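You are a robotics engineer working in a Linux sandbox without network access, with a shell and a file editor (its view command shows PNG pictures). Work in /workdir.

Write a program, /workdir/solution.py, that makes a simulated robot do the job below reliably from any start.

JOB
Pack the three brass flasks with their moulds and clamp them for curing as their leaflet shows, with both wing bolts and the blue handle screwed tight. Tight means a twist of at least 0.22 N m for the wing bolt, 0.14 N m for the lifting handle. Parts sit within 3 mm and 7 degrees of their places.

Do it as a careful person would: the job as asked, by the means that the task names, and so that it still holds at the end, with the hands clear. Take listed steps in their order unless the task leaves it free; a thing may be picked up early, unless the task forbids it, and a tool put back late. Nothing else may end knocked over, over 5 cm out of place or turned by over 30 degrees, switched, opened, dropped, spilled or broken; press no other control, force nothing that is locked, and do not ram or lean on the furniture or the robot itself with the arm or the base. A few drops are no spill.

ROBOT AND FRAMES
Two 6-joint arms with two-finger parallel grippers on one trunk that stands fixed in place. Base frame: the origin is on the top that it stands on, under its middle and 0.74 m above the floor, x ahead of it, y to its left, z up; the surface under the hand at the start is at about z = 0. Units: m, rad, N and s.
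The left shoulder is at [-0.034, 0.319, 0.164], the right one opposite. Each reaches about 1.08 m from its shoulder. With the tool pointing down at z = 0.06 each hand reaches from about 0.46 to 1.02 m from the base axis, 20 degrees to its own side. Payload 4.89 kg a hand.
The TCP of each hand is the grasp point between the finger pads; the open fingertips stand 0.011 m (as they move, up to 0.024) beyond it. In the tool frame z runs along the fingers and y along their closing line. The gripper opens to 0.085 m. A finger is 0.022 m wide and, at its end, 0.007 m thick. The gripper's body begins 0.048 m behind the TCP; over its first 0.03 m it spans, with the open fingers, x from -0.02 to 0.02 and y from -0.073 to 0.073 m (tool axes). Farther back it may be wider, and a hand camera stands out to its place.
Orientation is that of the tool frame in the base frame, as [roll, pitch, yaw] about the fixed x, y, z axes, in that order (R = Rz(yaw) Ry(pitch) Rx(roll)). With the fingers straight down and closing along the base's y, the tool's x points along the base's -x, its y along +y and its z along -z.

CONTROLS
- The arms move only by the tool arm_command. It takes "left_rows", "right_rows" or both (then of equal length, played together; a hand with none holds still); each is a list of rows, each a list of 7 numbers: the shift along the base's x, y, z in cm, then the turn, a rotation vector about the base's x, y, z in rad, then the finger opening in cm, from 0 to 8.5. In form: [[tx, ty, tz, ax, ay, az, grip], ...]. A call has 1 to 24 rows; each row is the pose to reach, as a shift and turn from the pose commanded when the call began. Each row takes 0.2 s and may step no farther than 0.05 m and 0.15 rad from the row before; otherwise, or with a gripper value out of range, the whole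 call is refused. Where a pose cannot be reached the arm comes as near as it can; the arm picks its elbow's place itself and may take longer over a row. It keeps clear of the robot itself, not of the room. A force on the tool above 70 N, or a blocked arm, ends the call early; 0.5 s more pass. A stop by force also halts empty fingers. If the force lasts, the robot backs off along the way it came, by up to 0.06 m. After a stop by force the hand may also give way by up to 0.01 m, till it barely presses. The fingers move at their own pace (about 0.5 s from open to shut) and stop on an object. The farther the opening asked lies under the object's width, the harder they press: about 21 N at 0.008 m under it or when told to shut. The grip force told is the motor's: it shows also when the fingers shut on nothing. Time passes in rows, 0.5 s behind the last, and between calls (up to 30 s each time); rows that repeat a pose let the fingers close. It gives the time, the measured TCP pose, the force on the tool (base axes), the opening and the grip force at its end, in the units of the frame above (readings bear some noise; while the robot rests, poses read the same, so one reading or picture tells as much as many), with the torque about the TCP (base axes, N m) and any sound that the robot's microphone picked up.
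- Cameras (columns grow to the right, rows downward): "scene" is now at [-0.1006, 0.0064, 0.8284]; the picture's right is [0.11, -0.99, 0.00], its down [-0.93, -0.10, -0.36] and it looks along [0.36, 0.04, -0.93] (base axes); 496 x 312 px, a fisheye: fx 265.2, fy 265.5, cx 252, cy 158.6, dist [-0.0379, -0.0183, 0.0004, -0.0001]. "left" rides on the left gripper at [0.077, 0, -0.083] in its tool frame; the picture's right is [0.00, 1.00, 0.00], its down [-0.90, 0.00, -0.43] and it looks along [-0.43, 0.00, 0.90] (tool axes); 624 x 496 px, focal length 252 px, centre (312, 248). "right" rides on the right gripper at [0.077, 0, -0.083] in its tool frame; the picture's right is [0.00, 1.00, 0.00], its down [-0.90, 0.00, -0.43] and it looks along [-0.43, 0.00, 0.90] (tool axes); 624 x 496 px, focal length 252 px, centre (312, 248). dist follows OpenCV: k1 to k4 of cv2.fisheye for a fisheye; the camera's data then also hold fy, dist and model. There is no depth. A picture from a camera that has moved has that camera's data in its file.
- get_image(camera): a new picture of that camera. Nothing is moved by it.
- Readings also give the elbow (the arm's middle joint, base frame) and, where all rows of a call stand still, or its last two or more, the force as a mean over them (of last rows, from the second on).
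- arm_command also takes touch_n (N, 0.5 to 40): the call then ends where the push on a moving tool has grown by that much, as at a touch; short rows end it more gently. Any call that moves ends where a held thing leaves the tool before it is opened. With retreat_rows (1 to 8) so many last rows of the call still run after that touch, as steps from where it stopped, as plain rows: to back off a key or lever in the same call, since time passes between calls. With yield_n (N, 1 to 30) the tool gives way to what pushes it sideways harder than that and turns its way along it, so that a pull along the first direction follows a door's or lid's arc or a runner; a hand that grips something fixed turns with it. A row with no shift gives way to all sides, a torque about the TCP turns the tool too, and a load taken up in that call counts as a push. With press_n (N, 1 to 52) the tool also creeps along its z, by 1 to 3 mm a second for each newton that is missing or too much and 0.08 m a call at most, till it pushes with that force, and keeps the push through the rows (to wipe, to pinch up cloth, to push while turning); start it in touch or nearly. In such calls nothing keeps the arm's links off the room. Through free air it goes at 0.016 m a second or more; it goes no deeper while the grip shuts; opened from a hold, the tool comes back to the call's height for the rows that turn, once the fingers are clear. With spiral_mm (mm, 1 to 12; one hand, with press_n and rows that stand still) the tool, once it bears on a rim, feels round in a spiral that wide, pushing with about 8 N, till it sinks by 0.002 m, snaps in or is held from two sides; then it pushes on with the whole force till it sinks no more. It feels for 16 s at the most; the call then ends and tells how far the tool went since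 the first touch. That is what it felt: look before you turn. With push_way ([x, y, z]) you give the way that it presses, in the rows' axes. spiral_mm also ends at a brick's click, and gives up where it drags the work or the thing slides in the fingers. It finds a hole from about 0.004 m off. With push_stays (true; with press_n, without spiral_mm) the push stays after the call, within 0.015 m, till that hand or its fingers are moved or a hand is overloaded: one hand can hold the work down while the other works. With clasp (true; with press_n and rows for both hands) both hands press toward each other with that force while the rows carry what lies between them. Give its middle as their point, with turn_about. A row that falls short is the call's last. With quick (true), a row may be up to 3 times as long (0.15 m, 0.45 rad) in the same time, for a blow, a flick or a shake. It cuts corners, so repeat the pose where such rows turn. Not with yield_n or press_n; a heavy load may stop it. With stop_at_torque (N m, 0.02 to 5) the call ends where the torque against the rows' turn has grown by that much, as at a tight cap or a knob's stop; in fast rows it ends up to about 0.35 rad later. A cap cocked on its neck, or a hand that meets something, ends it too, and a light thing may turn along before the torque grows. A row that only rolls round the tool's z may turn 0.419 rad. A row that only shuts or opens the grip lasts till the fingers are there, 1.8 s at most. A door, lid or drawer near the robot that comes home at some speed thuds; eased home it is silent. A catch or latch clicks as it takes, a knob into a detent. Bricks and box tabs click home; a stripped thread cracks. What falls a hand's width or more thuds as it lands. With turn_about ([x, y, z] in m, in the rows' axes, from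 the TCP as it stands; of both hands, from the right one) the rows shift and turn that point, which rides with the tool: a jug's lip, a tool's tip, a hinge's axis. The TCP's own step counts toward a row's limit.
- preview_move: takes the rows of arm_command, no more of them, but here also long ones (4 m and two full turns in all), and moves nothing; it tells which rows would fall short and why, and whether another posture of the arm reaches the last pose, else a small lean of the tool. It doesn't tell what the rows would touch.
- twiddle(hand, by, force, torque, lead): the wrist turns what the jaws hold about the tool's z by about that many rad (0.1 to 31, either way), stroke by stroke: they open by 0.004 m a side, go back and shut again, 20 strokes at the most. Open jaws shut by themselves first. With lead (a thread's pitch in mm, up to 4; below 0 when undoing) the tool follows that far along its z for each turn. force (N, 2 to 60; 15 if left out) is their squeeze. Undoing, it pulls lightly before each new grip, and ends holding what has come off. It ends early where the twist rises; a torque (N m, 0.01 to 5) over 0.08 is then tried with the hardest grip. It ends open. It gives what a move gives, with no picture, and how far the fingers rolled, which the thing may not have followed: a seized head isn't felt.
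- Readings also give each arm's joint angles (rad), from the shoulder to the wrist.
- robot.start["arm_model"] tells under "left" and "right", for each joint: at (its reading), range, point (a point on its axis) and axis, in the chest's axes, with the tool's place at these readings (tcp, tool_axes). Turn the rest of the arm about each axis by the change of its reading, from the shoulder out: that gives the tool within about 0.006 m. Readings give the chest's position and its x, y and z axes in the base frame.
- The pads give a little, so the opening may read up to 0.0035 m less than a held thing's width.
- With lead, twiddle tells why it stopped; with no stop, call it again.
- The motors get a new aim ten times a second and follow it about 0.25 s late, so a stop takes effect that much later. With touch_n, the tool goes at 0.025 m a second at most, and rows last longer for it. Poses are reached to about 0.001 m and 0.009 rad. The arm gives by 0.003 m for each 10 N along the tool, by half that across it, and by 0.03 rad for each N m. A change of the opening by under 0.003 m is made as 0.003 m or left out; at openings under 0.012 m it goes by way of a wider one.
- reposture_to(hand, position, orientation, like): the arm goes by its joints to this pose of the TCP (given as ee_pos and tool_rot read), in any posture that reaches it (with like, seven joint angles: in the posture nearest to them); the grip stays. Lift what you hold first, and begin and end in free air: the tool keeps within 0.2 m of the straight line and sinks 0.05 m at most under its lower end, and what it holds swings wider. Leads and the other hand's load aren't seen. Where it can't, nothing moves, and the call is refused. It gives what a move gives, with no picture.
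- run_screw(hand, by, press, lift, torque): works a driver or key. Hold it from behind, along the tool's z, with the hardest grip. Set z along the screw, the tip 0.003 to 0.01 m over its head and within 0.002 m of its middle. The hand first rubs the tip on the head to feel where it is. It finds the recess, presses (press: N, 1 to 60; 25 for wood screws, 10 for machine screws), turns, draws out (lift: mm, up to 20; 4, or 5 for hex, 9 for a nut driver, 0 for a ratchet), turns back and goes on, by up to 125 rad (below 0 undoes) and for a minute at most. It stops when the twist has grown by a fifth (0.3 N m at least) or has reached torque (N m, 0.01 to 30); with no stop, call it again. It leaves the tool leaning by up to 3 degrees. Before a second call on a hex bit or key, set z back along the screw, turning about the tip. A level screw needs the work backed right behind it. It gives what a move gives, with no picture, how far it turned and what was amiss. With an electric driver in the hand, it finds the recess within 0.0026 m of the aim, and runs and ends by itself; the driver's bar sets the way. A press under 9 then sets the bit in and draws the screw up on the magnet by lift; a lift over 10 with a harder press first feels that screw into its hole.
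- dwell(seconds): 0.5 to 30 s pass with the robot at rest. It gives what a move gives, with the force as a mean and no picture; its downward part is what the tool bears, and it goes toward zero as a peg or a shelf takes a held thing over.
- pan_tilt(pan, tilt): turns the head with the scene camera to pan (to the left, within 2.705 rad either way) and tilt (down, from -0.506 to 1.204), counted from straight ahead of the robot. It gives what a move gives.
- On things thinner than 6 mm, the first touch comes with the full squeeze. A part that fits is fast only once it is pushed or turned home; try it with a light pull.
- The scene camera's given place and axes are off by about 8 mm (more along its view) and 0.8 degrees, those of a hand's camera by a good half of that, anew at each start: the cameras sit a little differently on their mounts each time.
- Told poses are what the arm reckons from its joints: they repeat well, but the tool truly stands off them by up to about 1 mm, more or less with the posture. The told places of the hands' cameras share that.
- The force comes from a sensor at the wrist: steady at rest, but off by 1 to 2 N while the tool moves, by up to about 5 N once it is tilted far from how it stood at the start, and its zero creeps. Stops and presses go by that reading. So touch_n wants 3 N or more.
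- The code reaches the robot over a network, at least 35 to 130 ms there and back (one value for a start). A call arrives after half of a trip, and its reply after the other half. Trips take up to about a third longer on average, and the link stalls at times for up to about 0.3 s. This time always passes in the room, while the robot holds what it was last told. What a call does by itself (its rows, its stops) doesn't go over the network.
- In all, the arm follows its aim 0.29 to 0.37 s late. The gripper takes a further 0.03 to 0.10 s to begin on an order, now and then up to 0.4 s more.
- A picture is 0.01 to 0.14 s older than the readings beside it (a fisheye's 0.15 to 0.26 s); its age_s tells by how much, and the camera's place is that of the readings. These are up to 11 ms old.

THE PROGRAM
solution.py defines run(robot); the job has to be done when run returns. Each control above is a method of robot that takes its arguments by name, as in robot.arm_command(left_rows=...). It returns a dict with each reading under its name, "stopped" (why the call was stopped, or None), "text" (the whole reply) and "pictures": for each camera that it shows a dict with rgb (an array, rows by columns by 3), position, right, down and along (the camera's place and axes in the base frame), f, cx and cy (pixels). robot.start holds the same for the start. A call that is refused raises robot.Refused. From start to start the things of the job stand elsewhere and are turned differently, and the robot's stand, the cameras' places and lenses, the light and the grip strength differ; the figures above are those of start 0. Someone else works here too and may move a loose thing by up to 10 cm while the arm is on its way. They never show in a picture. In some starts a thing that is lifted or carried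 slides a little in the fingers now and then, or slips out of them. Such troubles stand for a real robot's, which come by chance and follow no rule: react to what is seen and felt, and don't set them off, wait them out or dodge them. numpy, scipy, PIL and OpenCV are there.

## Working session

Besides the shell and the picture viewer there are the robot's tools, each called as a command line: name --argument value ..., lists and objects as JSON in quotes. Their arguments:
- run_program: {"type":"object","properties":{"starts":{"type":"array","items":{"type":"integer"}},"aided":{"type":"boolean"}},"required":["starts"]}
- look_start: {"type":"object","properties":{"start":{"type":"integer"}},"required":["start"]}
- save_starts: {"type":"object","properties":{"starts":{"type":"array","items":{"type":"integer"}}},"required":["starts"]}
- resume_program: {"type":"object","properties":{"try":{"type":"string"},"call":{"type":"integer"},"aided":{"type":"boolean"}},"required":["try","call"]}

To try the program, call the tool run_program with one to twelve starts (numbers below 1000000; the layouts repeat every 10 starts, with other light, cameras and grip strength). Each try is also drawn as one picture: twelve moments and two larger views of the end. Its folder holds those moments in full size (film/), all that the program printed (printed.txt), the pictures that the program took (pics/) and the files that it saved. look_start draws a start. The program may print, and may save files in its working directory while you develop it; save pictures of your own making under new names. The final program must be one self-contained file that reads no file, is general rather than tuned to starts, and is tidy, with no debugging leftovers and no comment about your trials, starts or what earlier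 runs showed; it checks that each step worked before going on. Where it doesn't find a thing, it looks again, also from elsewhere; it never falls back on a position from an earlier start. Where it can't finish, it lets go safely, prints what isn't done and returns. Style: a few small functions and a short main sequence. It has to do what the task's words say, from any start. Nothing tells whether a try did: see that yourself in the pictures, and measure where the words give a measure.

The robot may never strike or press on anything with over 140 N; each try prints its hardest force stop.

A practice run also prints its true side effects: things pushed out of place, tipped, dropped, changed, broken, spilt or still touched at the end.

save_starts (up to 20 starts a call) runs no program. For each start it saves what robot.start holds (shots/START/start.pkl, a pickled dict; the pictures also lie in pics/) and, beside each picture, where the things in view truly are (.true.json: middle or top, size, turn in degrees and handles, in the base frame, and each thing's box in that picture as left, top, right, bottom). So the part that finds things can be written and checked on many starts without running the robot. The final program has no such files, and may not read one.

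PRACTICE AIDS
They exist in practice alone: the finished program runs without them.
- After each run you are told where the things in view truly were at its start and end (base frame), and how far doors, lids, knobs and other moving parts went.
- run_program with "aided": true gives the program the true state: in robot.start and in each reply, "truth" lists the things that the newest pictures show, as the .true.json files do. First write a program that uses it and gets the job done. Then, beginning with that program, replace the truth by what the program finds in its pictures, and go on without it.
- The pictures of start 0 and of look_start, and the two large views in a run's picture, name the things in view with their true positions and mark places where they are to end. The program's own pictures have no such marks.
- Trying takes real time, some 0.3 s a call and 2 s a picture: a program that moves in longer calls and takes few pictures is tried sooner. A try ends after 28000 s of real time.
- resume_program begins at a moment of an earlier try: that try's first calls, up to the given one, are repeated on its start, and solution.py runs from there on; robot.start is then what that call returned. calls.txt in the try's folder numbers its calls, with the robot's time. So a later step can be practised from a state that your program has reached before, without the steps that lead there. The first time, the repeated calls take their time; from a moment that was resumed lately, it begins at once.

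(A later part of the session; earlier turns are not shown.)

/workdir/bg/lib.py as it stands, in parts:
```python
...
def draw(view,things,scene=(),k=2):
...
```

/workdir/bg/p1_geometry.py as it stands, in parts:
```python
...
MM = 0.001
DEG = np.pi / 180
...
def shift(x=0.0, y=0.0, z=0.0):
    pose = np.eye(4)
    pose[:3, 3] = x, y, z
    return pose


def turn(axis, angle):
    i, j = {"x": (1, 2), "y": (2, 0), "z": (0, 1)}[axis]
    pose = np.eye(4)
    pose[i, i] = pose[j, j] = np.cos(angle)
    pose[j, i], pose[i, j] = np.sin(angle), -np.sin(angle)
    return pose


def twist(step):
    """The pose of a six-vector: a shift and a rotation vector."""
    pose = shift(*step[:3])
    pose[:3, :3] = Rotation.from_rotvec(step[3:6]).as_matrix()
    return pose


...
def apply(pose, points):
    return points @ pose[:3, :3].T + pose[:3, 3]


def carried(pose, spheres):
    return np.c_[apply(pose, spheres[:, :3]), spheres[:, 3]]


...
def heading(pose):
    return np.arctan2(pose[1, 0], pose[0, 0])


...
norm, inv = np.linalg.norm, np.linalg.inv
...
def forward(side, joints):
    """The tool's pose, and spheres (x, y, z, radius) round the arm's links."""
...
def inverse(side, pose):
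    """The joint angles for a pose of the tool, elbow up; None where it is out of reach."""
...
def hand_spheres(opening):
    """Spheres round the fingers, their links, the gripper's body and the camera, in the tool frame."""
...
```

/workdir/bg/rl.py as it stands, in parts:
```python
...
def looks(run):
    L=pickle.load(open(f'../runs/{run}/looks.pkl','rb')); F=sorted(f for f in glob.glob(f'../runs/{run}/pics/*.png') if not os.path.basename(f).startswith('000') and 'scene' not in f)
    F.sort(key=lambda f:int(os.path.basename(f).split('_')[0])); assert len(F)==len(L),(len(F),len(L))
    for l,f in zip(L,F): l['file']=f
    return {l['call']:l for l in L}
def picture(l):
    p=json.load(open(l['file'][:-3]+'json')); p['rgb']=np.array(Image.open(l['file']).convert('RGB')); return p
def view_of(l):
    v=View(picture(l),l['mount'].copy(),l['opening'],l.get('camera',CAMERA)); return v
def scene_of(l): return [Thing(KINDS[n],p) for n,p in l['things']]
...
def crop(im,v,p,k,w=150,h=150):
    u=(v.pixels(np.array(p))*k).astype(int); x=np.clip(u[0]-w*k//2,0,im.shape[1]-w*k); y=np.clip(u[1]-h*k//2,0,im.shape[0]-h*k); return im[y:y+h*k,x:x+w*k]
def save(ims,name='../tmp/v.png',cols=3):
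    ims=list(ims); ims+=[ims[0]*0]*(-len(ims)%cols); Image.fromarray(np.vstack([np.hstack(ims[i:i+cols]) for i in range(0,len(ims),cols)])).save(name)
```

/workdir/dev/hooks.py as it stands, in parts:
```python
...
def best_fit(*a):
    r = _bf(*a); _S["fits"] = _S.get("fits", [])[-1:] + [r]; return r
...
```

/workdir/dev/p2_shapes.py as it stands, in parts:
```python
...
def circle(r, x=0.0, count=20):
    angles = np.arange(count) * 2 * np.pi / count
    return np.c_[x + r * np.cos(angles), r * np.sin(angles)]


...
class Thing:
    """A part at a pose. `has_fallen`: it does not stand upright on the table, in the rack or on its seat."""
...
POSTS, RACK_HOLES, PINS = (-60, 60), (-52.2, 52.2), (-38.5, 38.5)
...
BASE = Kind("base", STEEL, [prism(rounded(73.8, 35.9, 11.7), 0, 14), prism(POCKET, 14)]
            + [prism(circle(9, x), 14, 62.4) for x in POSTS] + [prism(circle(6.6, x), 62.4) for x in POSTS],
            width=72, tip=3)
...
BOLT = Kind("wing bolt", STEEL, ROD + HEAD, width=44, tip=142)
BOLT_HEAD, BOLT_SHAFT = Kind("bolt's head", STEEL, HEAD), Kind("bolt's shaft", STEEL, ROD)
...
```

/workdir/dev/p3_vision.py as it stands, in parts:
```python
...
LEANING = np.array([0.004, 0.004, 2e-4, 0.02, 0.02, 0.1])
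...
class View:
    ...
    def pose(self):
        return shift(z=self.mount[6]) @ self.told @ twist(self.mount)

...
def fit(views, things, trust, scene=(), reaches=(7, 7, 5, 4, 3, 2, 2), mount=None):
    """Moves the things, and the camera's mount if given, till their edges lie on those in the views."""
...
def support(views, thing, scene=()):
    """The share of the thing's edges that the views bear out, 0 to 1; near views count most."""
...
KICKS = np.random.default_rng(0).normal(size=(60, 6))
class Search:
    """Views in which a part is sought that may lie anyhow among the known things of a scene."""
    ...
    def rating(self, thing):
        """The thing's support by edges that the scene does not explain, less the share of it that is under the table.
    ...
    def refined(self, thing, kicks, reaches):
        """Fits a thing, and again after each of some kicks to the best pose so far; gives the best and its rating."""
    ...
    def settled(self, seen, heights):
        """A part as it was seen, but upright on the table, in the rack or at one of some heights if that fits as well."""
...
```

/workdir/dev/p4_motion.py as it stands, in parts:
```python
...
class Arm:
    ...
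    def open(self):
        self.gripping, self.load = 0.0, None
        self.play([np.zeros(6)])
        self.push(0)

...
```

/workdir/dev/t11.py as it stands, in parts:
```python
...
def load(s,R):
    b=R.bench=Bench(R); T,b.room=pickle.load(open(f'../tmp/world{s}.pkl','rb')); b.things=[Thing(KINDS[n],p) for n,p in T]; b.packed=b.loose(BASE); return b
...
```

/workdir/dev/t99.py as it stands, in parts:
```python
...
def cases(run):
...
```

```bash
cd /workdir/dev; export OMP_NUM_THREADS=1; cat t11.py | head -30; cat lib.py | head -60; cat > t110.py <<'E'
from rl import *
L=looks('051_start77'); ks=[k for k in sorted(L) if 555<=k<=680]; print(ks)
ims=[]
for k in [k for k in ks if k in (557,)]+[k for k in ks if 592<=k<=601]+[k for k in ks if 626<=k<=634]:
    l=L[k]; v=view_of(l); im=draw(picture(l)['rgb'],v,scene_of(l),2) if 0 else cv2.resize(picture(l)['rgb'],None,fx=2,fy=2,interpolation=cv2.INTER_CUBIC)
    c=crop(im,v,[.283,-.13,.13],2,260,260).copy(); cv2.putText(c,str(k),(5,20),0,.7,(255,0,0),2); ims.append(c)
save(ims,cols=3)
E
python3 t110.py
```

```text
from t10 import *
import lib
KINDS={k.name:k for k in [*KIT,BOLT,RACK]}
def load(s,R):
    b=R.bench=Bench(R); T,b.room=pickle.load(open(f'../tmp/world{s}.pkl','rb')); b.things=[Thing(KINDS[n],p) for n,p in T]; b.packed=b.loose(BASE); return b
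class V: pass
def look(arm): v=V(); v.tool=arm.aim; return v
def sb(bench,arm,own):
    v=views_from(bench, bench.other(arm), side_vantages(arm), 1)[0]; rest(bench,bench.other(arm))
    out.append('side%+.0f'%(((heading(v.tool)-heading(arm.aim))/DEG+180)%360-180))
def stub():
    sd=lib.set_down; lib.set_down=lambda *a:sd(*a) or True
    Arm.look=look; lib.visible_edges=lambda *a:[]; Arm.press=lambda a,**k:None; lib.sight_load=lib.sight_spring=lambda v,l:None; lib.find_screw=lambda v,t:None; lib.sight_bolt=sb; lib.fit=lambda *a,**k:None; lib.support=lambda *a,**k:1
    def sv(b): room=b.room; b.room=Bench(b.left.robot).room; travel(b,b.left,OVERVIEW[0]); b.right.sweep(b.right.joints,READY); rest(b,b.right); b.room=room; rest(b,b.left); out.append('rv%d'%len(views_from(b,b.right,vantages(b.packed[0].place),9)))
    lib.survey=sv; su=lib.views_of_stack; lib.views_of_stack=lambda b,n:(lambda v:out.append("sv"+",".join("%.0f"%(heading(x.tool)/DEG%360) for x in v)) or v)(su(b,n)); lib.recover=lambda b:b.unsure.clear()
    n=[0]; bs=lib.best_slide; so=lib.slide_out; last=[]
    def best_slide(*a): last[:]=[bs(*a)]; return last[0]
    def slide_out(b,t,*a):
        try: so(b,t,*a)
        except NoWay: raise
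        except Failed:
            arm,path=last[0]; w=(path[5]-path[4])[:3,3]; t.pose=shift(*w*(1-.012/norm(w)))@t.pose; out.append('DRAW%s%s yaw%.0f tilt%.0f'%(arm.side[0],w.round(3),heading(path[0])/DEG,np.arccos(-path[0][2,2])/DEG)); raise
    lib.best_slide=best_slide; lib.slide_out=slide_out; dr=lib.slide_in_reach
    def dir_(b):
        p=b.packed[0].place; t0=time.time(); dr(b); d=b.packed[0].place-p
        out.append(('PULL%s'%(d*1000).round() if d.any() else '')+'(%.1fs)'%(time.time()-t0))
    lib.slide_in_reach=dir_
    def st(arm,kind,angle,torque,free):
        arm.roll(angle,0); n[0]+=1; return n[0]%2==0
    lib.stroke=st
import sys,pickle,json,time,os
sys.path.insert(0,'/workdir')
from dev.tools import gain,grid
for _f in os.environ.get('PARTS','p1_geometry p2_shapes p3_vision').split(): exec(compile(open(f'/workdir/dev/{_f}.py').read(),_f,'exec'))
np.set_printoptions(precision=4,suppress=True,linewidth=200)
def things_of(r): return r['truth']['things'] if isinstance(r['truth'],dict) else r['truth']
def true_things(s):
    seen={}
    for c in ['scene','right','left']:
        for t in json.load(open(f'/workdir/shots/{s}/pics/000_{c}.true.json'))['things']: seen[(t['name'],tuple(t['centre']))]=t
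    for _,r in pickle.load(open(f'/workdir/runs/006_start{s}/log.pkl','rb')):
        for t in things_of(r): seen[(t['name'],tuple(t['centre']))]=t
    return list(seen.values())
def load_views(s,mount,tags=('survey',)):
    return [View(r['pictures']['left'],mount,.085) for t,r in pickle.load(open(f'/workdir/runs/006_start{s}/log.pkl','rb')) if t in tags]
def draw(view,things,scene=(),k=2):
    im=np.clip(np.exp(np.dstack([view.colours[...,0]+view.colours[...,1]/2.4+view.colours[...,2]/3.6,view.colours[...,0]-view.colours[...,2]/1.8,view.colours[...,0]-view.colours[...,1]/2.4+view.colours[...,2]/3.6]))*135-12,0,255).astype('u1')
    im=cv2.resize(im,None,fx=k,fy=k,interpolation=cv2.INTER_CUBIC)
    for t in things:
        ix=visible_edges(view,t,scene)
        if len(ix):
            for u in view.pixels(apply(t.pose,t.kind.points[ix])): 
                x,y=int(round((u[0]+.5)*k-.5)),int(round((u[1]+.5)*k-.5)); im[y:y+2,x:x+2]=(255,0,255)
    return im
[555, 567, 569, 571, 573, 575, 577, 579, 581, 583, 585, 587, 589, 591, 593, 596, 598, 601, 604, 606, 610, 614, 617, 619, 622, 625, 627, 629, 631, 633, 642, 644, 646, 648, 650, 652, 654, 656, 658, 660, 662, 665, 669, 672, 674, 676, 679]
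```

View /workdir/tmp/v.png

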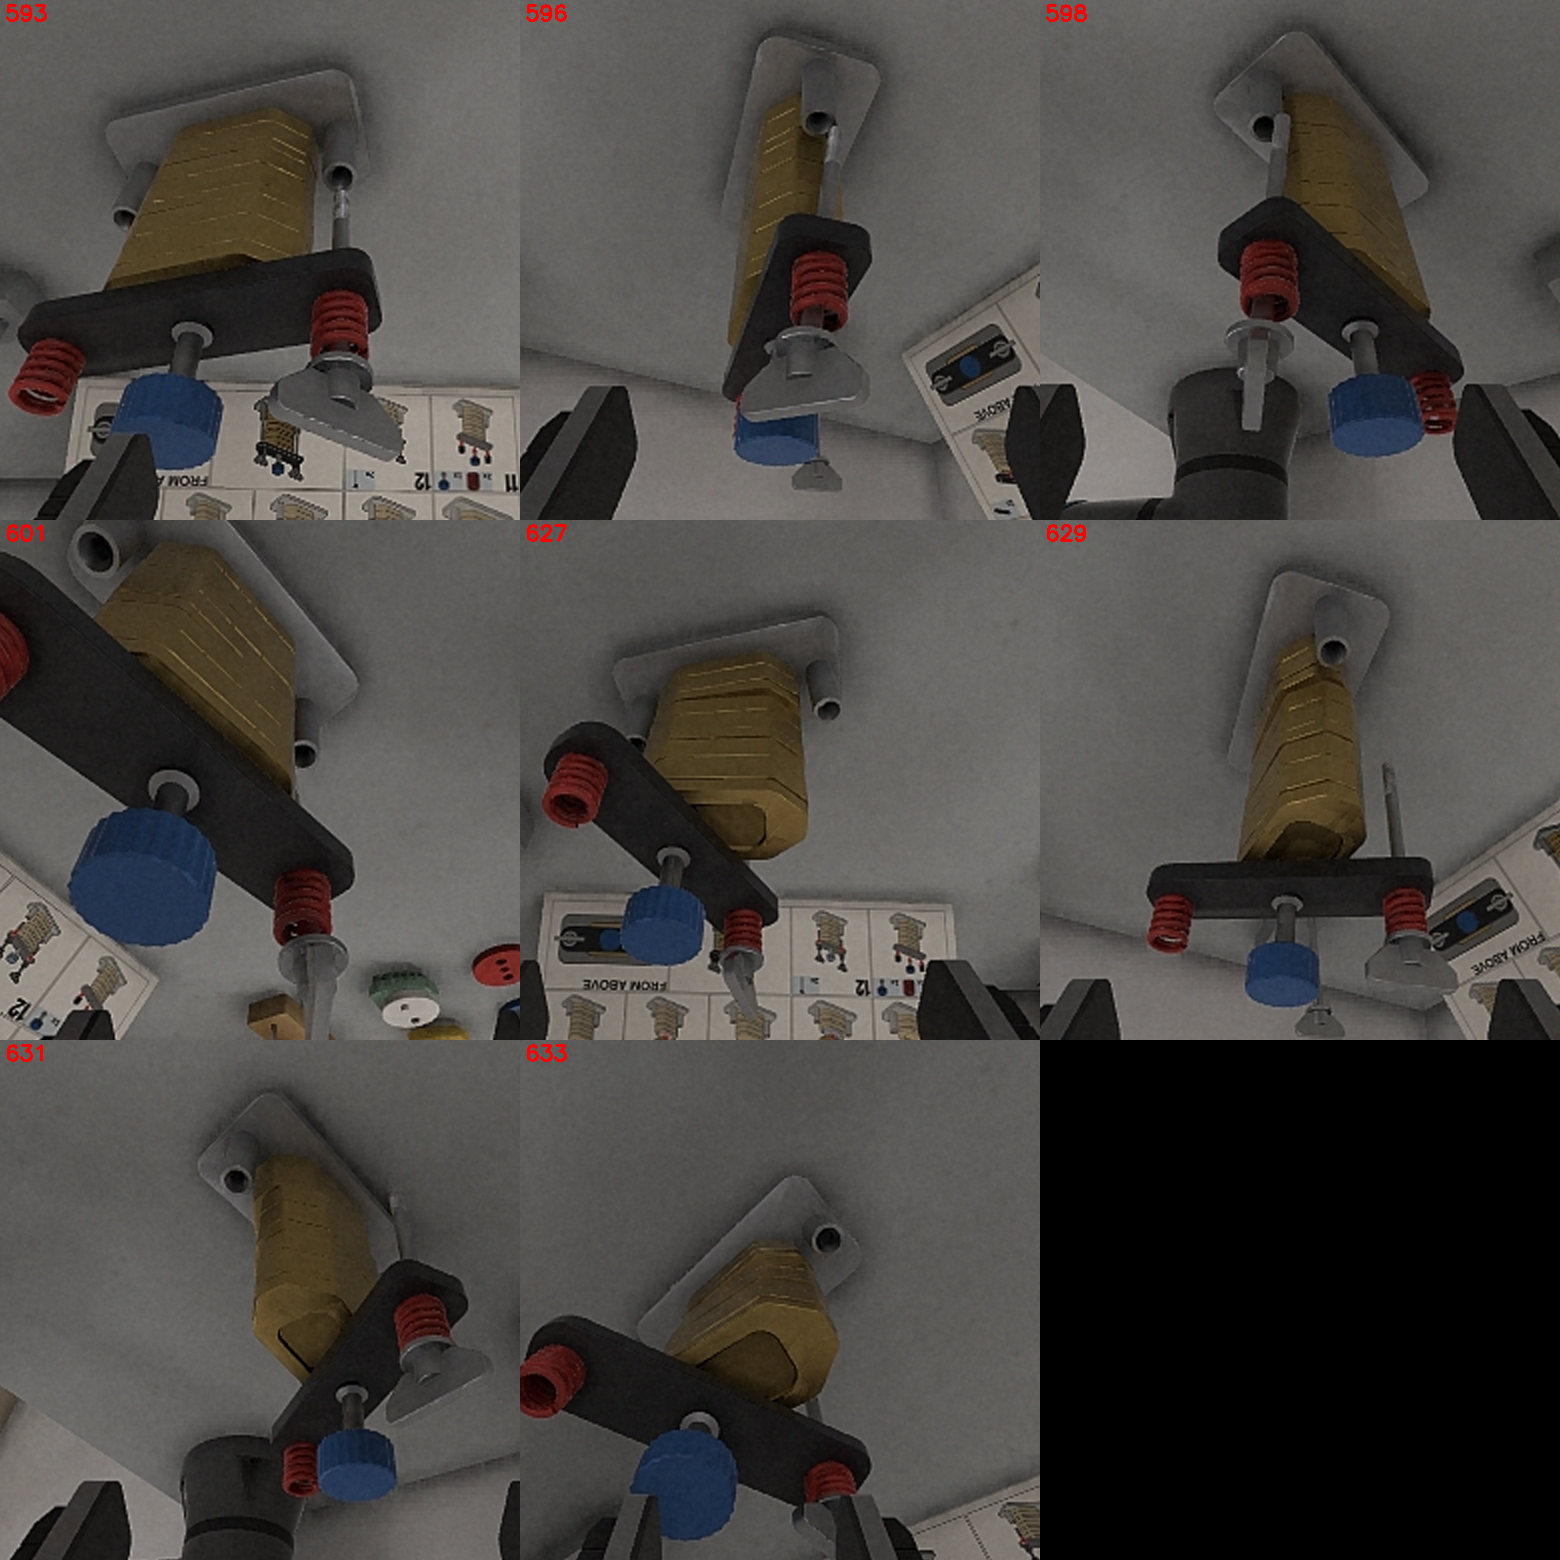

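```bash
cd /workdir/dev; export OMP_NUM_THREADS=1; sed -n 600,628p ../runs/051_start77/calls.txt | cut -c1-150; cat > t110.py <<'E'
from rl import *
L=looks('051_start77'); ks=[k for k in sorted(L) if 601<=k<=627]; print(ks)
ims=[]
B=Thing(BOLT,shift(.2939,-.0962,.0585)@turn('y',-6*DEG))
for k in ks:
    l=L[k]; v=view_of(l); im=picture(l)['rgb'].copy()
    h=carried(l['tool'],hand_spheres(l['opening'])); q=inverse(l['side'],l['tool']); links=forward(l['side'],q)[1]
    print(k,l['side'],l['tool'][:3,3].round(3),'gap hand %.0f links %.0f'%(1000*(cdist(h[:,:3],B.points).min(1)-h[:,3]).min(),1000*(cdist(links[:,:3],B.points).min(1)-links[:,3]).min()))
    cv2.putText(im,str(k),(5,20),0,.7,(255,0,0),2); ims.append(im)
save(ims,cols=3)
E
python3 t110.py
```

```text
600 1280.5 s arm_command
601 1280.6 s get_image
602 1302.1 s arm_command
603 1303.6 s arm_command
604 1303.7 s get_image
605 1305.4 s arm_command
606 1305.5 s get_image
607 1307.2 s arm_command
608 1311.8 s arm_command
609 1313.2 s arm_command
610 1313.3 s get_image
611 1315.7 s arm_command
612 1321.3 s arm_command
613 1322.8 s arm_command
614 1322.9 s get_image
615 1341.7 s arm_command
616 1346.4 s arm_command
617 1346.5 s get_image
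618 1349.9 s arm_command
619 1350.0 s get_image
620 1351.9 s arm_command
621 1354.7 s arm_command
622 1354.7 s get_image
623 1360.7 s arm_command
624 1362.2 s arm_command
625 1362.3 s get_image
626 1378.8 s arm_command
627 1378.9 s get_image
628 1382.2 s arm_command
[601, 604, 606, 610, 614, 617, 619, 622, 625, 627]
601 left [ 0.266 -0.127  0.247] gap hand 47 links 239
604 left [ 0.23  -0.167  0.139] gap hand 36 links 113
606 left [ 0.193 -0.167  0.187] gap hand 66 links 164
610 left [ 0.301 -0.106  0.187] gap hand 5 links 171
614 left [ 0.23  -0.23   0.188] gap hand 112 links 188
617 left [0.417 0.281 0.208] gap hand 302 links 348
619 left [0.429 0.32  0.204] gap hand 370 links 329
622 left [0.47  0.31  0.208] gap hand 413 links 333
625 left [0.435 0.251 0.208] gap hand 236 links 312
627 left [ 0.225 -0.155  0.281] gap hand 72 links 251
```

View /workdir/tmp/v.png

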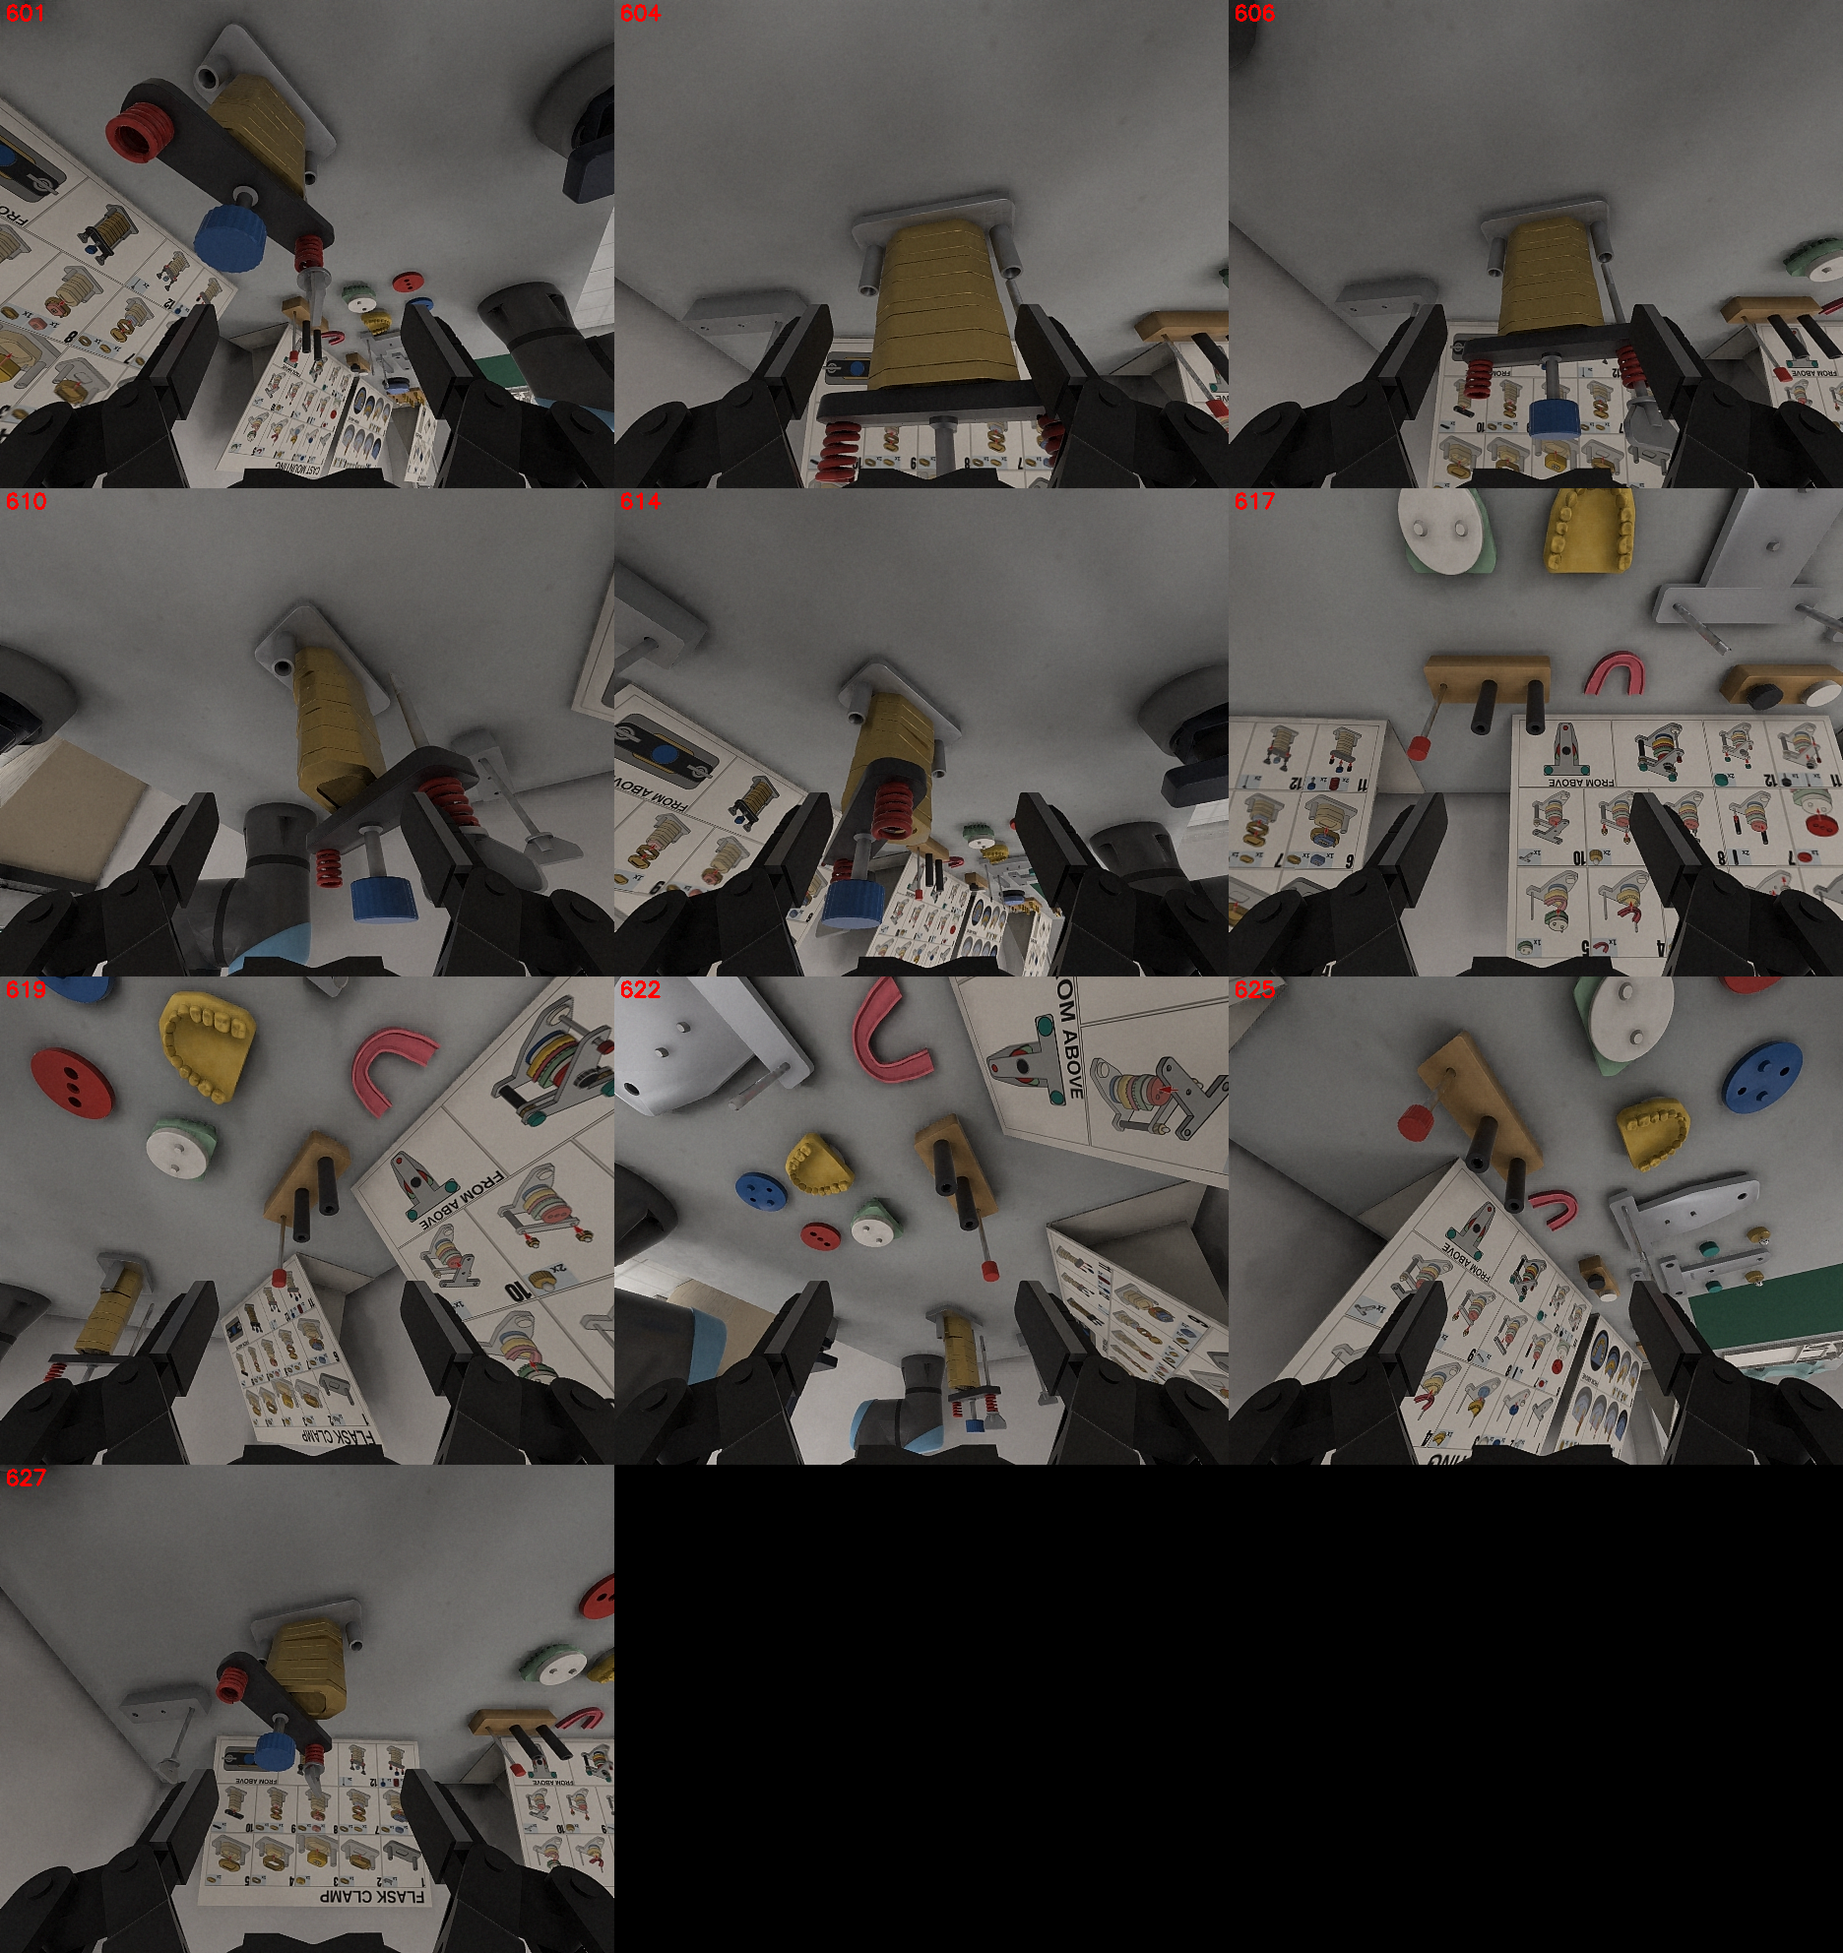

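```bash
cd /workdir/dev; export OMP_NUM_THREADS=1; cat t103.py | head -30; cat > t111.py <<'E'
from t99 import *
res=[]
for s in (72,74,77,78,79):
    run=f'051_start{s}'
    for c in cases(run):
        if c['name']!='wing bolt' or len(c['near'])<2: continue
        sc=[Thing(KINDS[n],p) for n,p in c['scene']]; base=[t for t in sc if t.kind is BASE][0]
        seats=[base.pose@shift(x*MM,0,.058) for x in POSTS]; seat=min(seats,key=lambda p:norm(p[:2,3]-c['mid'][:2]))
        if norm(seat[:2,3]-c['mid'][:2])<.012 and c['mid'][2]>.09 and not (s==77 and c['call']>610):
            c['seat']=seat; c['scene']=[(n,p) for n,p in c['scene'] if not(n=='wing bolt' and norm(p[:2,3]-seat[:2,3])<.02)]; res.append(c); print(run,c['call'],c['logged'],c['mid'],c['tilt'],len(c['scene']))
pickle.dump(res,open('../tmp/exbolt.pkl','wb'))
E
python3 t111.py
```

```text
from t99 import *
for c in pickle.load(open(f'../tmp/ex{sys.argv[1]}.pkl','rb')):
    if c['acc'] and c['s']>.8: continue
    V=[view_of(l) for l in c['looks']]; sc=[Thing(KINDS[n],p) for n,p in c['scene']]; t0=time.time(); S=Search(V,sc); t=S.examine(Thing(KINDS[c['name']],c['guess'])); u=S.settled(t,[.058] if t.kind is BOLT else [])
    print(c['run'][:3],c['run'][9:],c['call'],c['name'][:6],c['acc'],'%.2f -> %.2f %.2f'%(c['s'],S.rating(t),S.rating(u)),'d%.0f'%(1000*norm(t.place-c['pose'][:3,3])),'tilt %.0f/%.0f'%(c['tilt'],np.arccos(t.pose[2,2])/DEG),u.has_fallen,'%.0fs'%(time.time()-t0),flush=True)
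051_start72 494 0.71 [ 0.2737 -0.0952  0.1269] 5 19
051_start72 635 0.46 [ 0.2367 -0.1981  0.1024] 9 19
051_start72 813 0.44 [ 0.2414 -0.2005  0.1095] 6 19Traceback (most recent call last):
  File "/workdir/dev/t111.py", line 7, in <module>
    sc=[Thing(KINDS[n],p) for n,p in c['scene']]; base=[t for t in sc if t.kind is BASE][0]
                                                       ~~~~~~~~~~~~~~~~~~~~~~~~~~~~~~~~~^^^
IndexError: list index out of range
```

```bash
cd /workdir/dev; export OMP_NUM_THREADS=1; grep -v stroke ../runs/051_start72/log.txt | awk '/DROPPED/{f=1} f' | cut -c1-170 | grep -v "refit 0.3\|tighten\|square\|find_screw" | head -90; python3 - <<'E'
from t99 import *
for c in cases('051_start72'):
    if not any(n=='base' for n,p in c['scene']): print(c['call'],c['name'],len(c['near']),len(c['scene']))
E
```

```text
 368  618.4 DROPPED wing bolt at [ 424.5 -286.3  130.7]
 368  618.4    play failed: dropped on purpose miss [ 149.6 -195.   -71.5    0.7   -0.9    4.7] F [ 0.8 -0.2  0. ] at [ 421.8 -289.1  290.1] q [0.9, 0.69, 0.82, 1.59, 1.4
 368  618.4 insert  wing bolt  FAILED dropped on purpose
 368  618.4 == recover
 403  708.0 examine wing bolt 4 views 0.73 at [ 383.6 -206.5    7.8] tilt 87 
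 403  708.0 find_again wing bolt from [ 471.1 -350.3    4. ] to [ 414.4 -263.5    3.8] tilt 87 fallen True 
 403  708.0 recover [('wing ', [414.0, -264.0, 4.0], 87)]
 426  769.7 == wing bolt
 430  782.2 refit 0.4 wing bolt+0 s 0.73 moved [ 0.1 -0.1 -0.2] 
 434  788.8 take wing bolt left cost 18.5 tilt 24 aside 0 w 0.0077 g 34.6
 446  819.3 sight_bolt left s 0.49 change [-1.   0.5  0.   0.2  0.4 -0. ] other right 
 448  825.0 set_down left True miss [-1.7  0.4  0.1  0.1 -0.  -0.2] F [-1.   1.2  0.6]
 450  827.7 insert  wing bolt  FAILED the wing bolt had to be let slide down
 450  827.7 == recover
 484  912.7 examine wing bolt 4 views 0.00 at [ 534.2 -134.7    7.6] tilt 88 
 494  945.0 examine wing bolt 4 views 0.71 at [273.7 -95.2 126.9] tilt 5 
 494  945.0 find_again wing bolt from [272.3 -93.3  58. ] to [276.3 -99.9  62.1] tilt 5 fallen False 
 494  945.0 recover [('wing ', [276.0, -100.0, 62.0], 5)]
 516 1005.1 == wing bolt
 518 1008.9 refit 0.5 wing bolt+0 s 0.79 moved [ 0.3  0.3 -0.5] 
 522 1016.5 take wing bolt left cost 3.7 tilt 4 aside 0 w 0.0437 g 34.2
 531 1039.3 sight_bolt left s 0.73 change [-2.3 -1.9  0.  -1.   0.8 -0. ] other right 
 535 1048.3 set_down left True miss [-0.1  0.2  1.2 -0.1  0.1  0.2] F [0.9 0.1 0.8]
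 538 1050.8 refit 0.4 wing bolt+0 s 0.78 moved [0.1 0.7 1.1] 
 538 1050.8 insert wing bolt on seat [   0.4    1.8 -178.9] on base [  18.4   59.1 -178.9]
 538 1050.8 == wing bolt
 540 1055.2 refit 0.5 wing bolt+0 s 0.84 moved [-0.  -0.8 -0. ] 
 544 1062.2 take wing bolt left cost 5.2 tilt 24 aside 0 w 0.0439 g 34.4
 545 1066.0    ! left  ['heard: thud, thud'] [1.3, 0.1, -0.2]
 545 1066.0 DROPPED wing bolt at [ 259.6 -237.3  201.7]
 545 1066.0    play failed: dropped on purpose miss [ 23.3 -29.6  -0.5   0.1   0.    0.6] F [ 1.3  0.1 -0.2] at [ 260.2 -236.2  362.3] q [0.96, 0.25, 1.37, 1.89, 1.25, -0
 545 1066.0 insert  wing bolt  FAILED dropped on purpose
 545 1066.0 == recover
 577 1156.8 examine wing bolt 4 views 0.70 at [ 353.6 -314.5    8.1] tilt 87 
 577 1156.8 find_again wing bolt from [ 450.8 -454.3    4.3] to [ 289.  -308.9    4.3] tilt 87 fallen True 
 577 1156.8 recover [('wing ', [289.0, -309.0, 4.0], 87)]
 577 1156.8 == wing bolt
 579 1177.3 refit 0.4 wing bolt+0 s 0.62 moved [ 0.1 -0.1  0.1] 
 583 1183.8 take wing bolt left cost 2.3 tilt 30 aside 0 w 0.0077 g 34.8
 592 1206.4 sight_bolt left s 0.31 change [ 0.1 -0.6 -3.7 -0.4 -0.4  0. ] other right 
 594 1211.9 set_down left True miss [-1.8  1.2  0.5  0.1 -0.  -0.1] F [-1.2  1.1  0.1]
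 596 1214.6 insert  wing bolt  FAILED the wing bolt had to be let slide down
 596 1214.6 == recover
 625 1293.4 examine wing bolt 4 views 0.00 at [530.7 -36.5   7.3] tilt 90 
 635 1325.7 examine wing bolt 4 views 0.46 at [ 236.7 -198.1  102.4] tilt 9 
 644 1363.1 examine wing bolt 4 views 0.34 at [441.6 255.8 169.3] tilt 1 
 652 1391.6 examine wing bolt 4 views 0.00 at [ 537.2 -220.3    8.2] tilt 90 
 668 1434.9 examine wing bolt 4 views 0.00 at [578.5 338.6  65. ] tilt 132 
 689 1517.0 examine wing bolt 4 views 0.00 at [529.1  14.9   6.5] tilt 90 
 706 1587.9 examine wing bolt 4 views 0.00 at [ 220.3 -151.1   14.6] tilt 91 
 716 1624.8 examine wing bolt 4 views 0.00 at [528.   22.5   8.2] tilt 89 
 727 1661.5 examine wing bolt 4 views 0.00 at [357.3 363.3  64.4] tilt 37 
 741 1746.0 examine wing bolt 1 views 0.00 at [ 615.9 -508.1   63.4] tilt 98 
 760 1814.0 examine wing bolt 4 views 0.00 at [ 533.6 -142.3    9.3] tilt 88 
 770 1848.6 examine wing bolt 4 views 0.30 at [370.  263.4 179.2] tilt 21 
 770 1848.6 find_again  wing bolt  FAILED the wing bolt is not to be found
 770 1848.6 recover  FAILED the wing bolt is not to be found
 770 1848.6 == recover
 803 1940.7 examine wing bolt 4 views 0.00 at [ 533.9 -105.1    6.4] tilt 90 
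 813 1972.0 examine wing bolt 4 views 0.44 at [ 241.4 -200.5  109.5] tilt 6 
 821 2002.8 examine wing bolt 4 views 0.00 at [ 535.2 -163.1    8.1] tilt 89 
 821 2002.8 examine wing bolt 0 views 0.00 at [ 569.  -126.8  133.5] tilt 2 
 840 2078.2 examine wing bolt 4 views 0.00 at [ 542.5 -241.6   15.8] tilt 90 
 849 2106.6 examine wing bolt 4 views 0.00 at [ 533.9 -107.6    6.1] tilt 90 
 858 2135.5 examine wing bolt 4 views 0.00 at [527.6  27.    8.3] tilt 88 
 866 2160.2 examine wing bolt 4 views 0.00 at [529.3  -8.2   8. ] tilt 90 
 884 2234.8 examine wing bolt 4 views 0.31 at [389.1 272.7 140. ] tilt 41 
 915 2376.6 examine wing bolt 4 views 0.00 at [243.1 286.   65.3] tilt 16 
 915 2376.6 find_again  wing bolt  FAILED the wing bolt is not to be found
 915 2376.6 recover  FAILED the wing bolt is not to be found
 915 2376.6 == recover
 947 2464.1 examine wing bolt 4 views 0.00 at [ 540.3 -175.3   14.5] tilt 84 
 956 2492.3 examine wing bolt 4 views 0.76 at [ 236.1 -208.2  123. ] tilt 0 
 956 2492.3 find_again wing bolt from [ 236.5 -207.7   58. ] to [ 236.2 -208.3   58. ] tilt 0 fallen False 
 956 2492.3 recover [('wing ', [236.0, -208.0, 58.0], 0)]
1175 2814.1 end
821 wing bolt 230 0
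```

```bash
cd /workdir/dev; export OMP_NUM_THREADS=1; sed -i "s/len(c\['near'\])<2/not 2<=len(c['near'])<=4/" t111.py; python3 t111.py; cat > t112.py <<'E'
from t99 import *
import lib
C=pickle.load(open('../tmp/exbolt.pkl','rb'))
def tl(t): return np.arccos(min(t.pose[2,2],1))/DEG
for c in C:
    V=[view_of(l) for l in c['looks']]; sc=[Thing(KINDS[n],p) for n,p in c['scene']]; t0=time.time(); S=Search(V,sc); seat=c['seat']
    # brute force
    best=[]
    for (x,y),z in itertools.product([(0,0),*circle(4.5*DEG,count=8)],(0,.004)):
        for spin in range(0,180,10):
            p=seat@shift(z=.107)@twist([0,0,z,x,y,0])@shift(z=-.107)@turn('z',spin*DEG); t=Thing(BOLT,p)
            fit(V,[t],LEANING,sc,(4,3,2)); best.append((support(V,t,sc),t))
    s,t=max(best,key=lambda p:p[0]); t,r=S.refined(t,KICKS[:6]*.1,(3,2,2)); c['true']=t.pose
    print(c['run'][4:],c['call'],c['logged'],'brute %.2f rating %.2f'%(s,r),((t.place-seat[:3,3])*1000).round(1),'tilt %.1f yaw %.0f'%(tl(t),heading(t.pose)/DEG%180),'%.0fs'%(time.time()-t0),flush=True)
pickle.dump(C,open('../tmp/exbolt.pkl','wb'))
E
timeout 560 python3 t112.py
```

```text
051_start72 494 0.71 [ 0.2737 -0.0952  0.1269] 5 19
051_start72 635 0.46 [ 0.2367 -0.1981  0.1024] 9 19
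051_start72 813 0.44 [ 0.2414 -0.2005  0.1095] 6 19
051_start72 956 0.76 [ 0.2361 -0.2082  0.123 ] 0 19
051_start74 486 0.43 [ 0.256  -0.0964  0.103 ] 5 19
051_start74 678 0.63 [ 0.2607 -0.0968  0.1271] 3 19
051_start74 746 0.52 [ 0.2626 -0.0976  0.1009] 4 19
051_start74 845 0.55 [ 0.2625 -0.0972  0.1006] 4 19
051_start74 858 0.74 [ 0.2609 -0.0973  0.1269] 4 19
051_start74 996 0.49 [ 0.2549 -0.2169  0.1241] 5 19
051_start77 601 0.48 [ 0.2876 -0.097   0.1232] 6 19
051_start78 656 0.56 [ 0.3183 -0.0994  0.1008] 4 19
051_start78 748 0.55 [ 0.3171 -0.0991  0.1009] 3 19
051_start78 759 0.49 [ 0.3173 -0.099   0.1006] 4 19
051_start78 845 0.55 [ 0.3174 -0.0991  0.1009] 4 19
051_start78 857 0.48 [ 0.3158 -0.0993  0.1236] 4 19
051_start78 939 0.55 [ 0.3171 -0.0989  0.101 ] 3 19
051_start78 950 0.49 [ 0.3105 -0.0992  0.1237] 1 19
051_start78 1048 0.54 [ 0.3173 -0.099   0.1009] 3 19
051_start78 1059 0.54 [ 0.3173 -0.099   0.1011] 4 19
051_start78 1150 0.53 [ 0.3175 -0.0992  0.1011] 3 19
051_start78 1161 0.76 [ 0.316  -0.0993  0.1269] 4 19
051_start78 1314 0.71 [ 0.31   -0.2194  0.1272] 6 19
051_start79 569 0.66 [ 0.2726 -0.0945  0.1273] 5 19
051_start79 782 0.57 [ 0.2554 -0.2123  0.1269] 5 19
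start72 494 0.71 brute 0.68 rating 0.71 [ 3.1 -6.3  4.3] tilt 4.6 yaw 2 12s
start72 635 0.46 brute 0.47 rating 0.62 [6.2 2.3 3.7] tilt 5.1 yaw 146 12s
start72 813 0.44 brute 0.50 rating 0.65 [6.6 2.  4.2] tilt 5.0 yaw 145 11s
start72 956 0.76 brute 0.76 rating 0.76 [-0.1 -0.5 -0. ] tilt 0.2 yaw 113 12s
start74 486 0.43 brute 0.59 rating 0.75 [9.2 1.9 4.4] tilt 5.8 yaw 164 11s
start74 678 0.63 brute 0.54 rating 0.53 [-8.7  0.7  4.6] tilt 5.1 yaw 121 11s
start74 746 0.52 brute 0.72 rating 0.74 [ 6.  -0.1  4. ] tilt 3.9 yaw 123 12s
start74 845 0.55 brute 0.74 rating 0.75 [5.9 0.2 4.1] tilt 3.8 yaw 123 12s
start74 858 0.74 brute 0.73 rating 0.74 [6.1 0.3 4. ] tilt 3.8 yaw 123 12s
start74 996 0.49 brute 0.74 rating 0.78 [-8.5  0.4  4.5] tilt 5.2 yaw 44 12s
start77 601 0.48 brute 0.54 rating 0.72 [10.1  0.6  4.6] tilt 6.1 yaw 147 12s
start78 656 0.56 brute 0.71 rating 0.74 [ 7.9 -0.9  4.1] tilt 4.8 yaw 162 12s
start78 748 0.55 brute 0.71 rating 0.75 [ 6.9 -0.8  4.5] tilt 4.5 yaw 161 12s
start78 759 0.49 brute 0.72 rating 0.73 [ 7.1 -0.8  4.3] tilt 4.5 yaw 161 12s
start78 845 0.55 brute 0.70 rating 0.73 [ 7.  -0.7  4.3] tilt 4.5 yaw 162 12s
start78 857 0.48 brute 0.72 rating 0.73 [ 7.  -1.   4.1] tilt 4.5 yaw 162 11s
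start78 939 0.55 brute 0.60 rating 0.74 [ 6.7 -0.8  4.4] tilt 4.6 yaw 162 12s
start78 950 0.49 brute 0.66 rating 0.76 [ 6.7 -0.8  4.2] tilt 4.6 yaw 162 11s
start78 1048 0.54 brute 0.70 rating 0.72 [ 6.7 -0.7  4.3] tilt 4.0 yaw 162 12s
start78 1059 0.54 brute 0.77 rating 0.78 [ 6.7 -0.8  4.1] tilt 3.9 yaw 162 11s
start78 1150 0.53 brute 0.70 rating 0.72 [ 6.8 -0.6  4.4] tilt 4.0 yaw 163 12s
start78 1161 0.76 brute 0.74 rating 0.76 [ 7.1 -0.7  4. ] tilt 4.0 yaw 163 11s
start78 1314 0.71 brute 0.50 rating 0.48 [-6.2 -3.8  4.3] tilt 4.6 yaw 41 11s
start79 569 0.66 brute 0.57 rating 0.65 [-6.6  2.3  4.5] tilt 4.8 yaw 50 11s
start79 782 0.57 brute 0.46 rating 0.51 [7.9 0.1 4.3] tilt 5.3 yaw 152 12s
```

```bash
cd /workdir/dev; export OMP_NUM_THREADS=1; cat > t113.py <<'E'
from t99 import *
import lib
C=pickle.load(open('../tmp/exbolt.pkl','rb'))
def tl(t): return np.arccos(min(t.pose[2,2],1))/DEG
for c in C:
    V=[view_of(l) for l in c['looks']]; sc=[Thing(KINDS[n],p) for n,p in c['scene']]; t0=time.time(); S=Search(V,sc); seat=c['seat']
    head,hs=best_fit(V,BOLT_HEAD,[seat@shift(z=z)@turn('z',a*DEG) for a in range(0,180,15) for z in (0,.004)],LEANING,sc)
    top=shift(z=.14)
    up=shift(*apply(head.pose,np.array([0,0,.14])))@turn('z',heading(head.pose))
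    ps=[up@twist([0,0,0,x,y,0])@inv(top) for x,y in [(0,0),*circle(4.5*DEG,count=8)]]
    t,r0=max((S.refined(Thing(BOLT,p),KICKS[:0],(3,3,2)) for p in ps),key=lambda p:p[1]); t,r=S.refined(t,KICKS[:12]*.2,(4,3,2,2))
    u=S.settled(t,[.058])
    print(c['run'][4:],c['call'],c['logged'],'head %.2f rating %.2f %.2f %.2f'%(hs,r0,r,S.rating(u)),((u.place-seat[:3,3])*1000).round(1),'tilt %.1f yaw %.0f'%(tl(u),heading(u.pose)/DEG%180),u.has_fallen,'%.0fs'%(time.time()-t0),flush=True)
E
timeout 560 python3 t113.py
```

```text
start72 494 0.71 head 0.64 rating 0.71 0.72 0.72 [ 3.1 -6.4  4.2] tilt 4.7 yaw 2 False 3s
start72 635 0.46 head 0.44 rating 0.43 0.44 0.41 [ 8.8 10.1  0.7] tilt 6.4 yaw 149 False 3s
start72 813 0.44 head 0.42 rating 0.44 0.56 0.58 [ 0.4 10.6  3.7] tilt 5.2 yaw 144 False 3s
start72 956 0.76 head 0.74 rating 0.76 0.76 0.76 [-0.1 -0.5 -0. ] tilt 0.1 yaw 112 False 2s
start74 486 0.43 head 0.46 rating 0.47 0.50 0.50 [8.  2.  0.6] tilt 4.1 yaw 164 False 2s
start74 678 0.63 head 0.69 rating 0.75 0.76 0.76 [6.4 0.3 4.2] tilt 0.5 yaw 124 False 3s
start74 746 0.52 head 0.73 rating 0.74 0.74 0.74 [ 6.  -0.1  3.9] tilt 3.9 yaw 123 False 2s
start74 845 0.55 head 0.72 rating 0.73 0.75 0.75 [5.9 0.2 4.1] tilt 3.8 yaw 123 False 2s
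start74 858 0.74 head 0.72 rating 0.73 0.74 0.74 [6.1 0.3 4. ] tilt 3.8 yaw 123 False 2s
start74 996 0.49 head 0.66 rating 0.78 0.78 0.78 [-8.5  0.4  4.5] tilt 5.2 yaw 44 False 2s
start77 601 0.48 head 0.42 rating 0.43 0.44 0.42 [ 9.1  0.2 -0.1] tilt 4.2 yaw 85 False 2s
start78 656 0.56 head 0.45 rating 0.48 0.54 0.61 [  1.2 -11.8   3.7] tilt 5.4 yaw 161 False 3s
start78 748 0.55 head 0.43 rating 0.46 0.53 0.67 [-0.8 -1.4  4.1] tilt 1.7 yaw 162 False 3s
start78 759 0.49 head 0.44 rating 0.47 0.48 0.47 [-2.7 -0.7  0.4] tilt 0.9 yaw 163 False 2s
start78 845 0.55 head 0.45 rating 0.47 0.50 0.67 [-1.9 -1.1  3.9] tilt 1.2 yaw 162 False 3s
start78 857 0.48 head 0.47 rating 0.49 0.48 0.49 [-2.8 -1.2  0.2] tilt 1.0 yaw 163 False 2s
start78 939 0.55 head 0.43 rating 0.47 0.72 0.74 [ 6.8 -0.8  4.4] tilt 4.6 yaw 162 False 3s
start78 950 0.49 head 0.48 rating 0.50 0.50 0.50 [-2.3 -0.9  0.2] tilt 0.6 yaw 164 False 3s
start78 1048 0.54 head 0.69 rating 0.71 0.72 0.72 [ 6.7 -0.7  4.3] tilt 4.0 yaw 163 False 3s
start78 1059 0.54 head 0.48 rating 0.48 0.66 0.64 [  0.7 -10.8   4. ] tilt 4.4 yaw 162 False 3s
start78 1150 0.53 head 0.66 rating 0.71 0.72 0.72 [ 6.8 -0.6  4.4] tilt 4.0 yaw 163 False 3s
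start78 1161 0.76 head 0.47 rating 0.70 0.76 0.76 [ 7.  -0.7  4. ] tilt 4.0 yaw 163 False 3s
start78 1314 0.71 head 0.41 rating 0.41 0.46 0.70 [-6.6 -4.2  4.5] tilt 5.6 yaw 32 False 3s
start79 569 0.66 head 0.60 rating 0.62 0.66 0.66 [-6.6  2.3  4.5] tilt 4.9 yaw 50 False 3s
start79 782 0.57 head 0.37 rating 0.42 0.46 0.39 [5.4 2.4 0. ] tilt 4.2 yaw 152 False 3s
```

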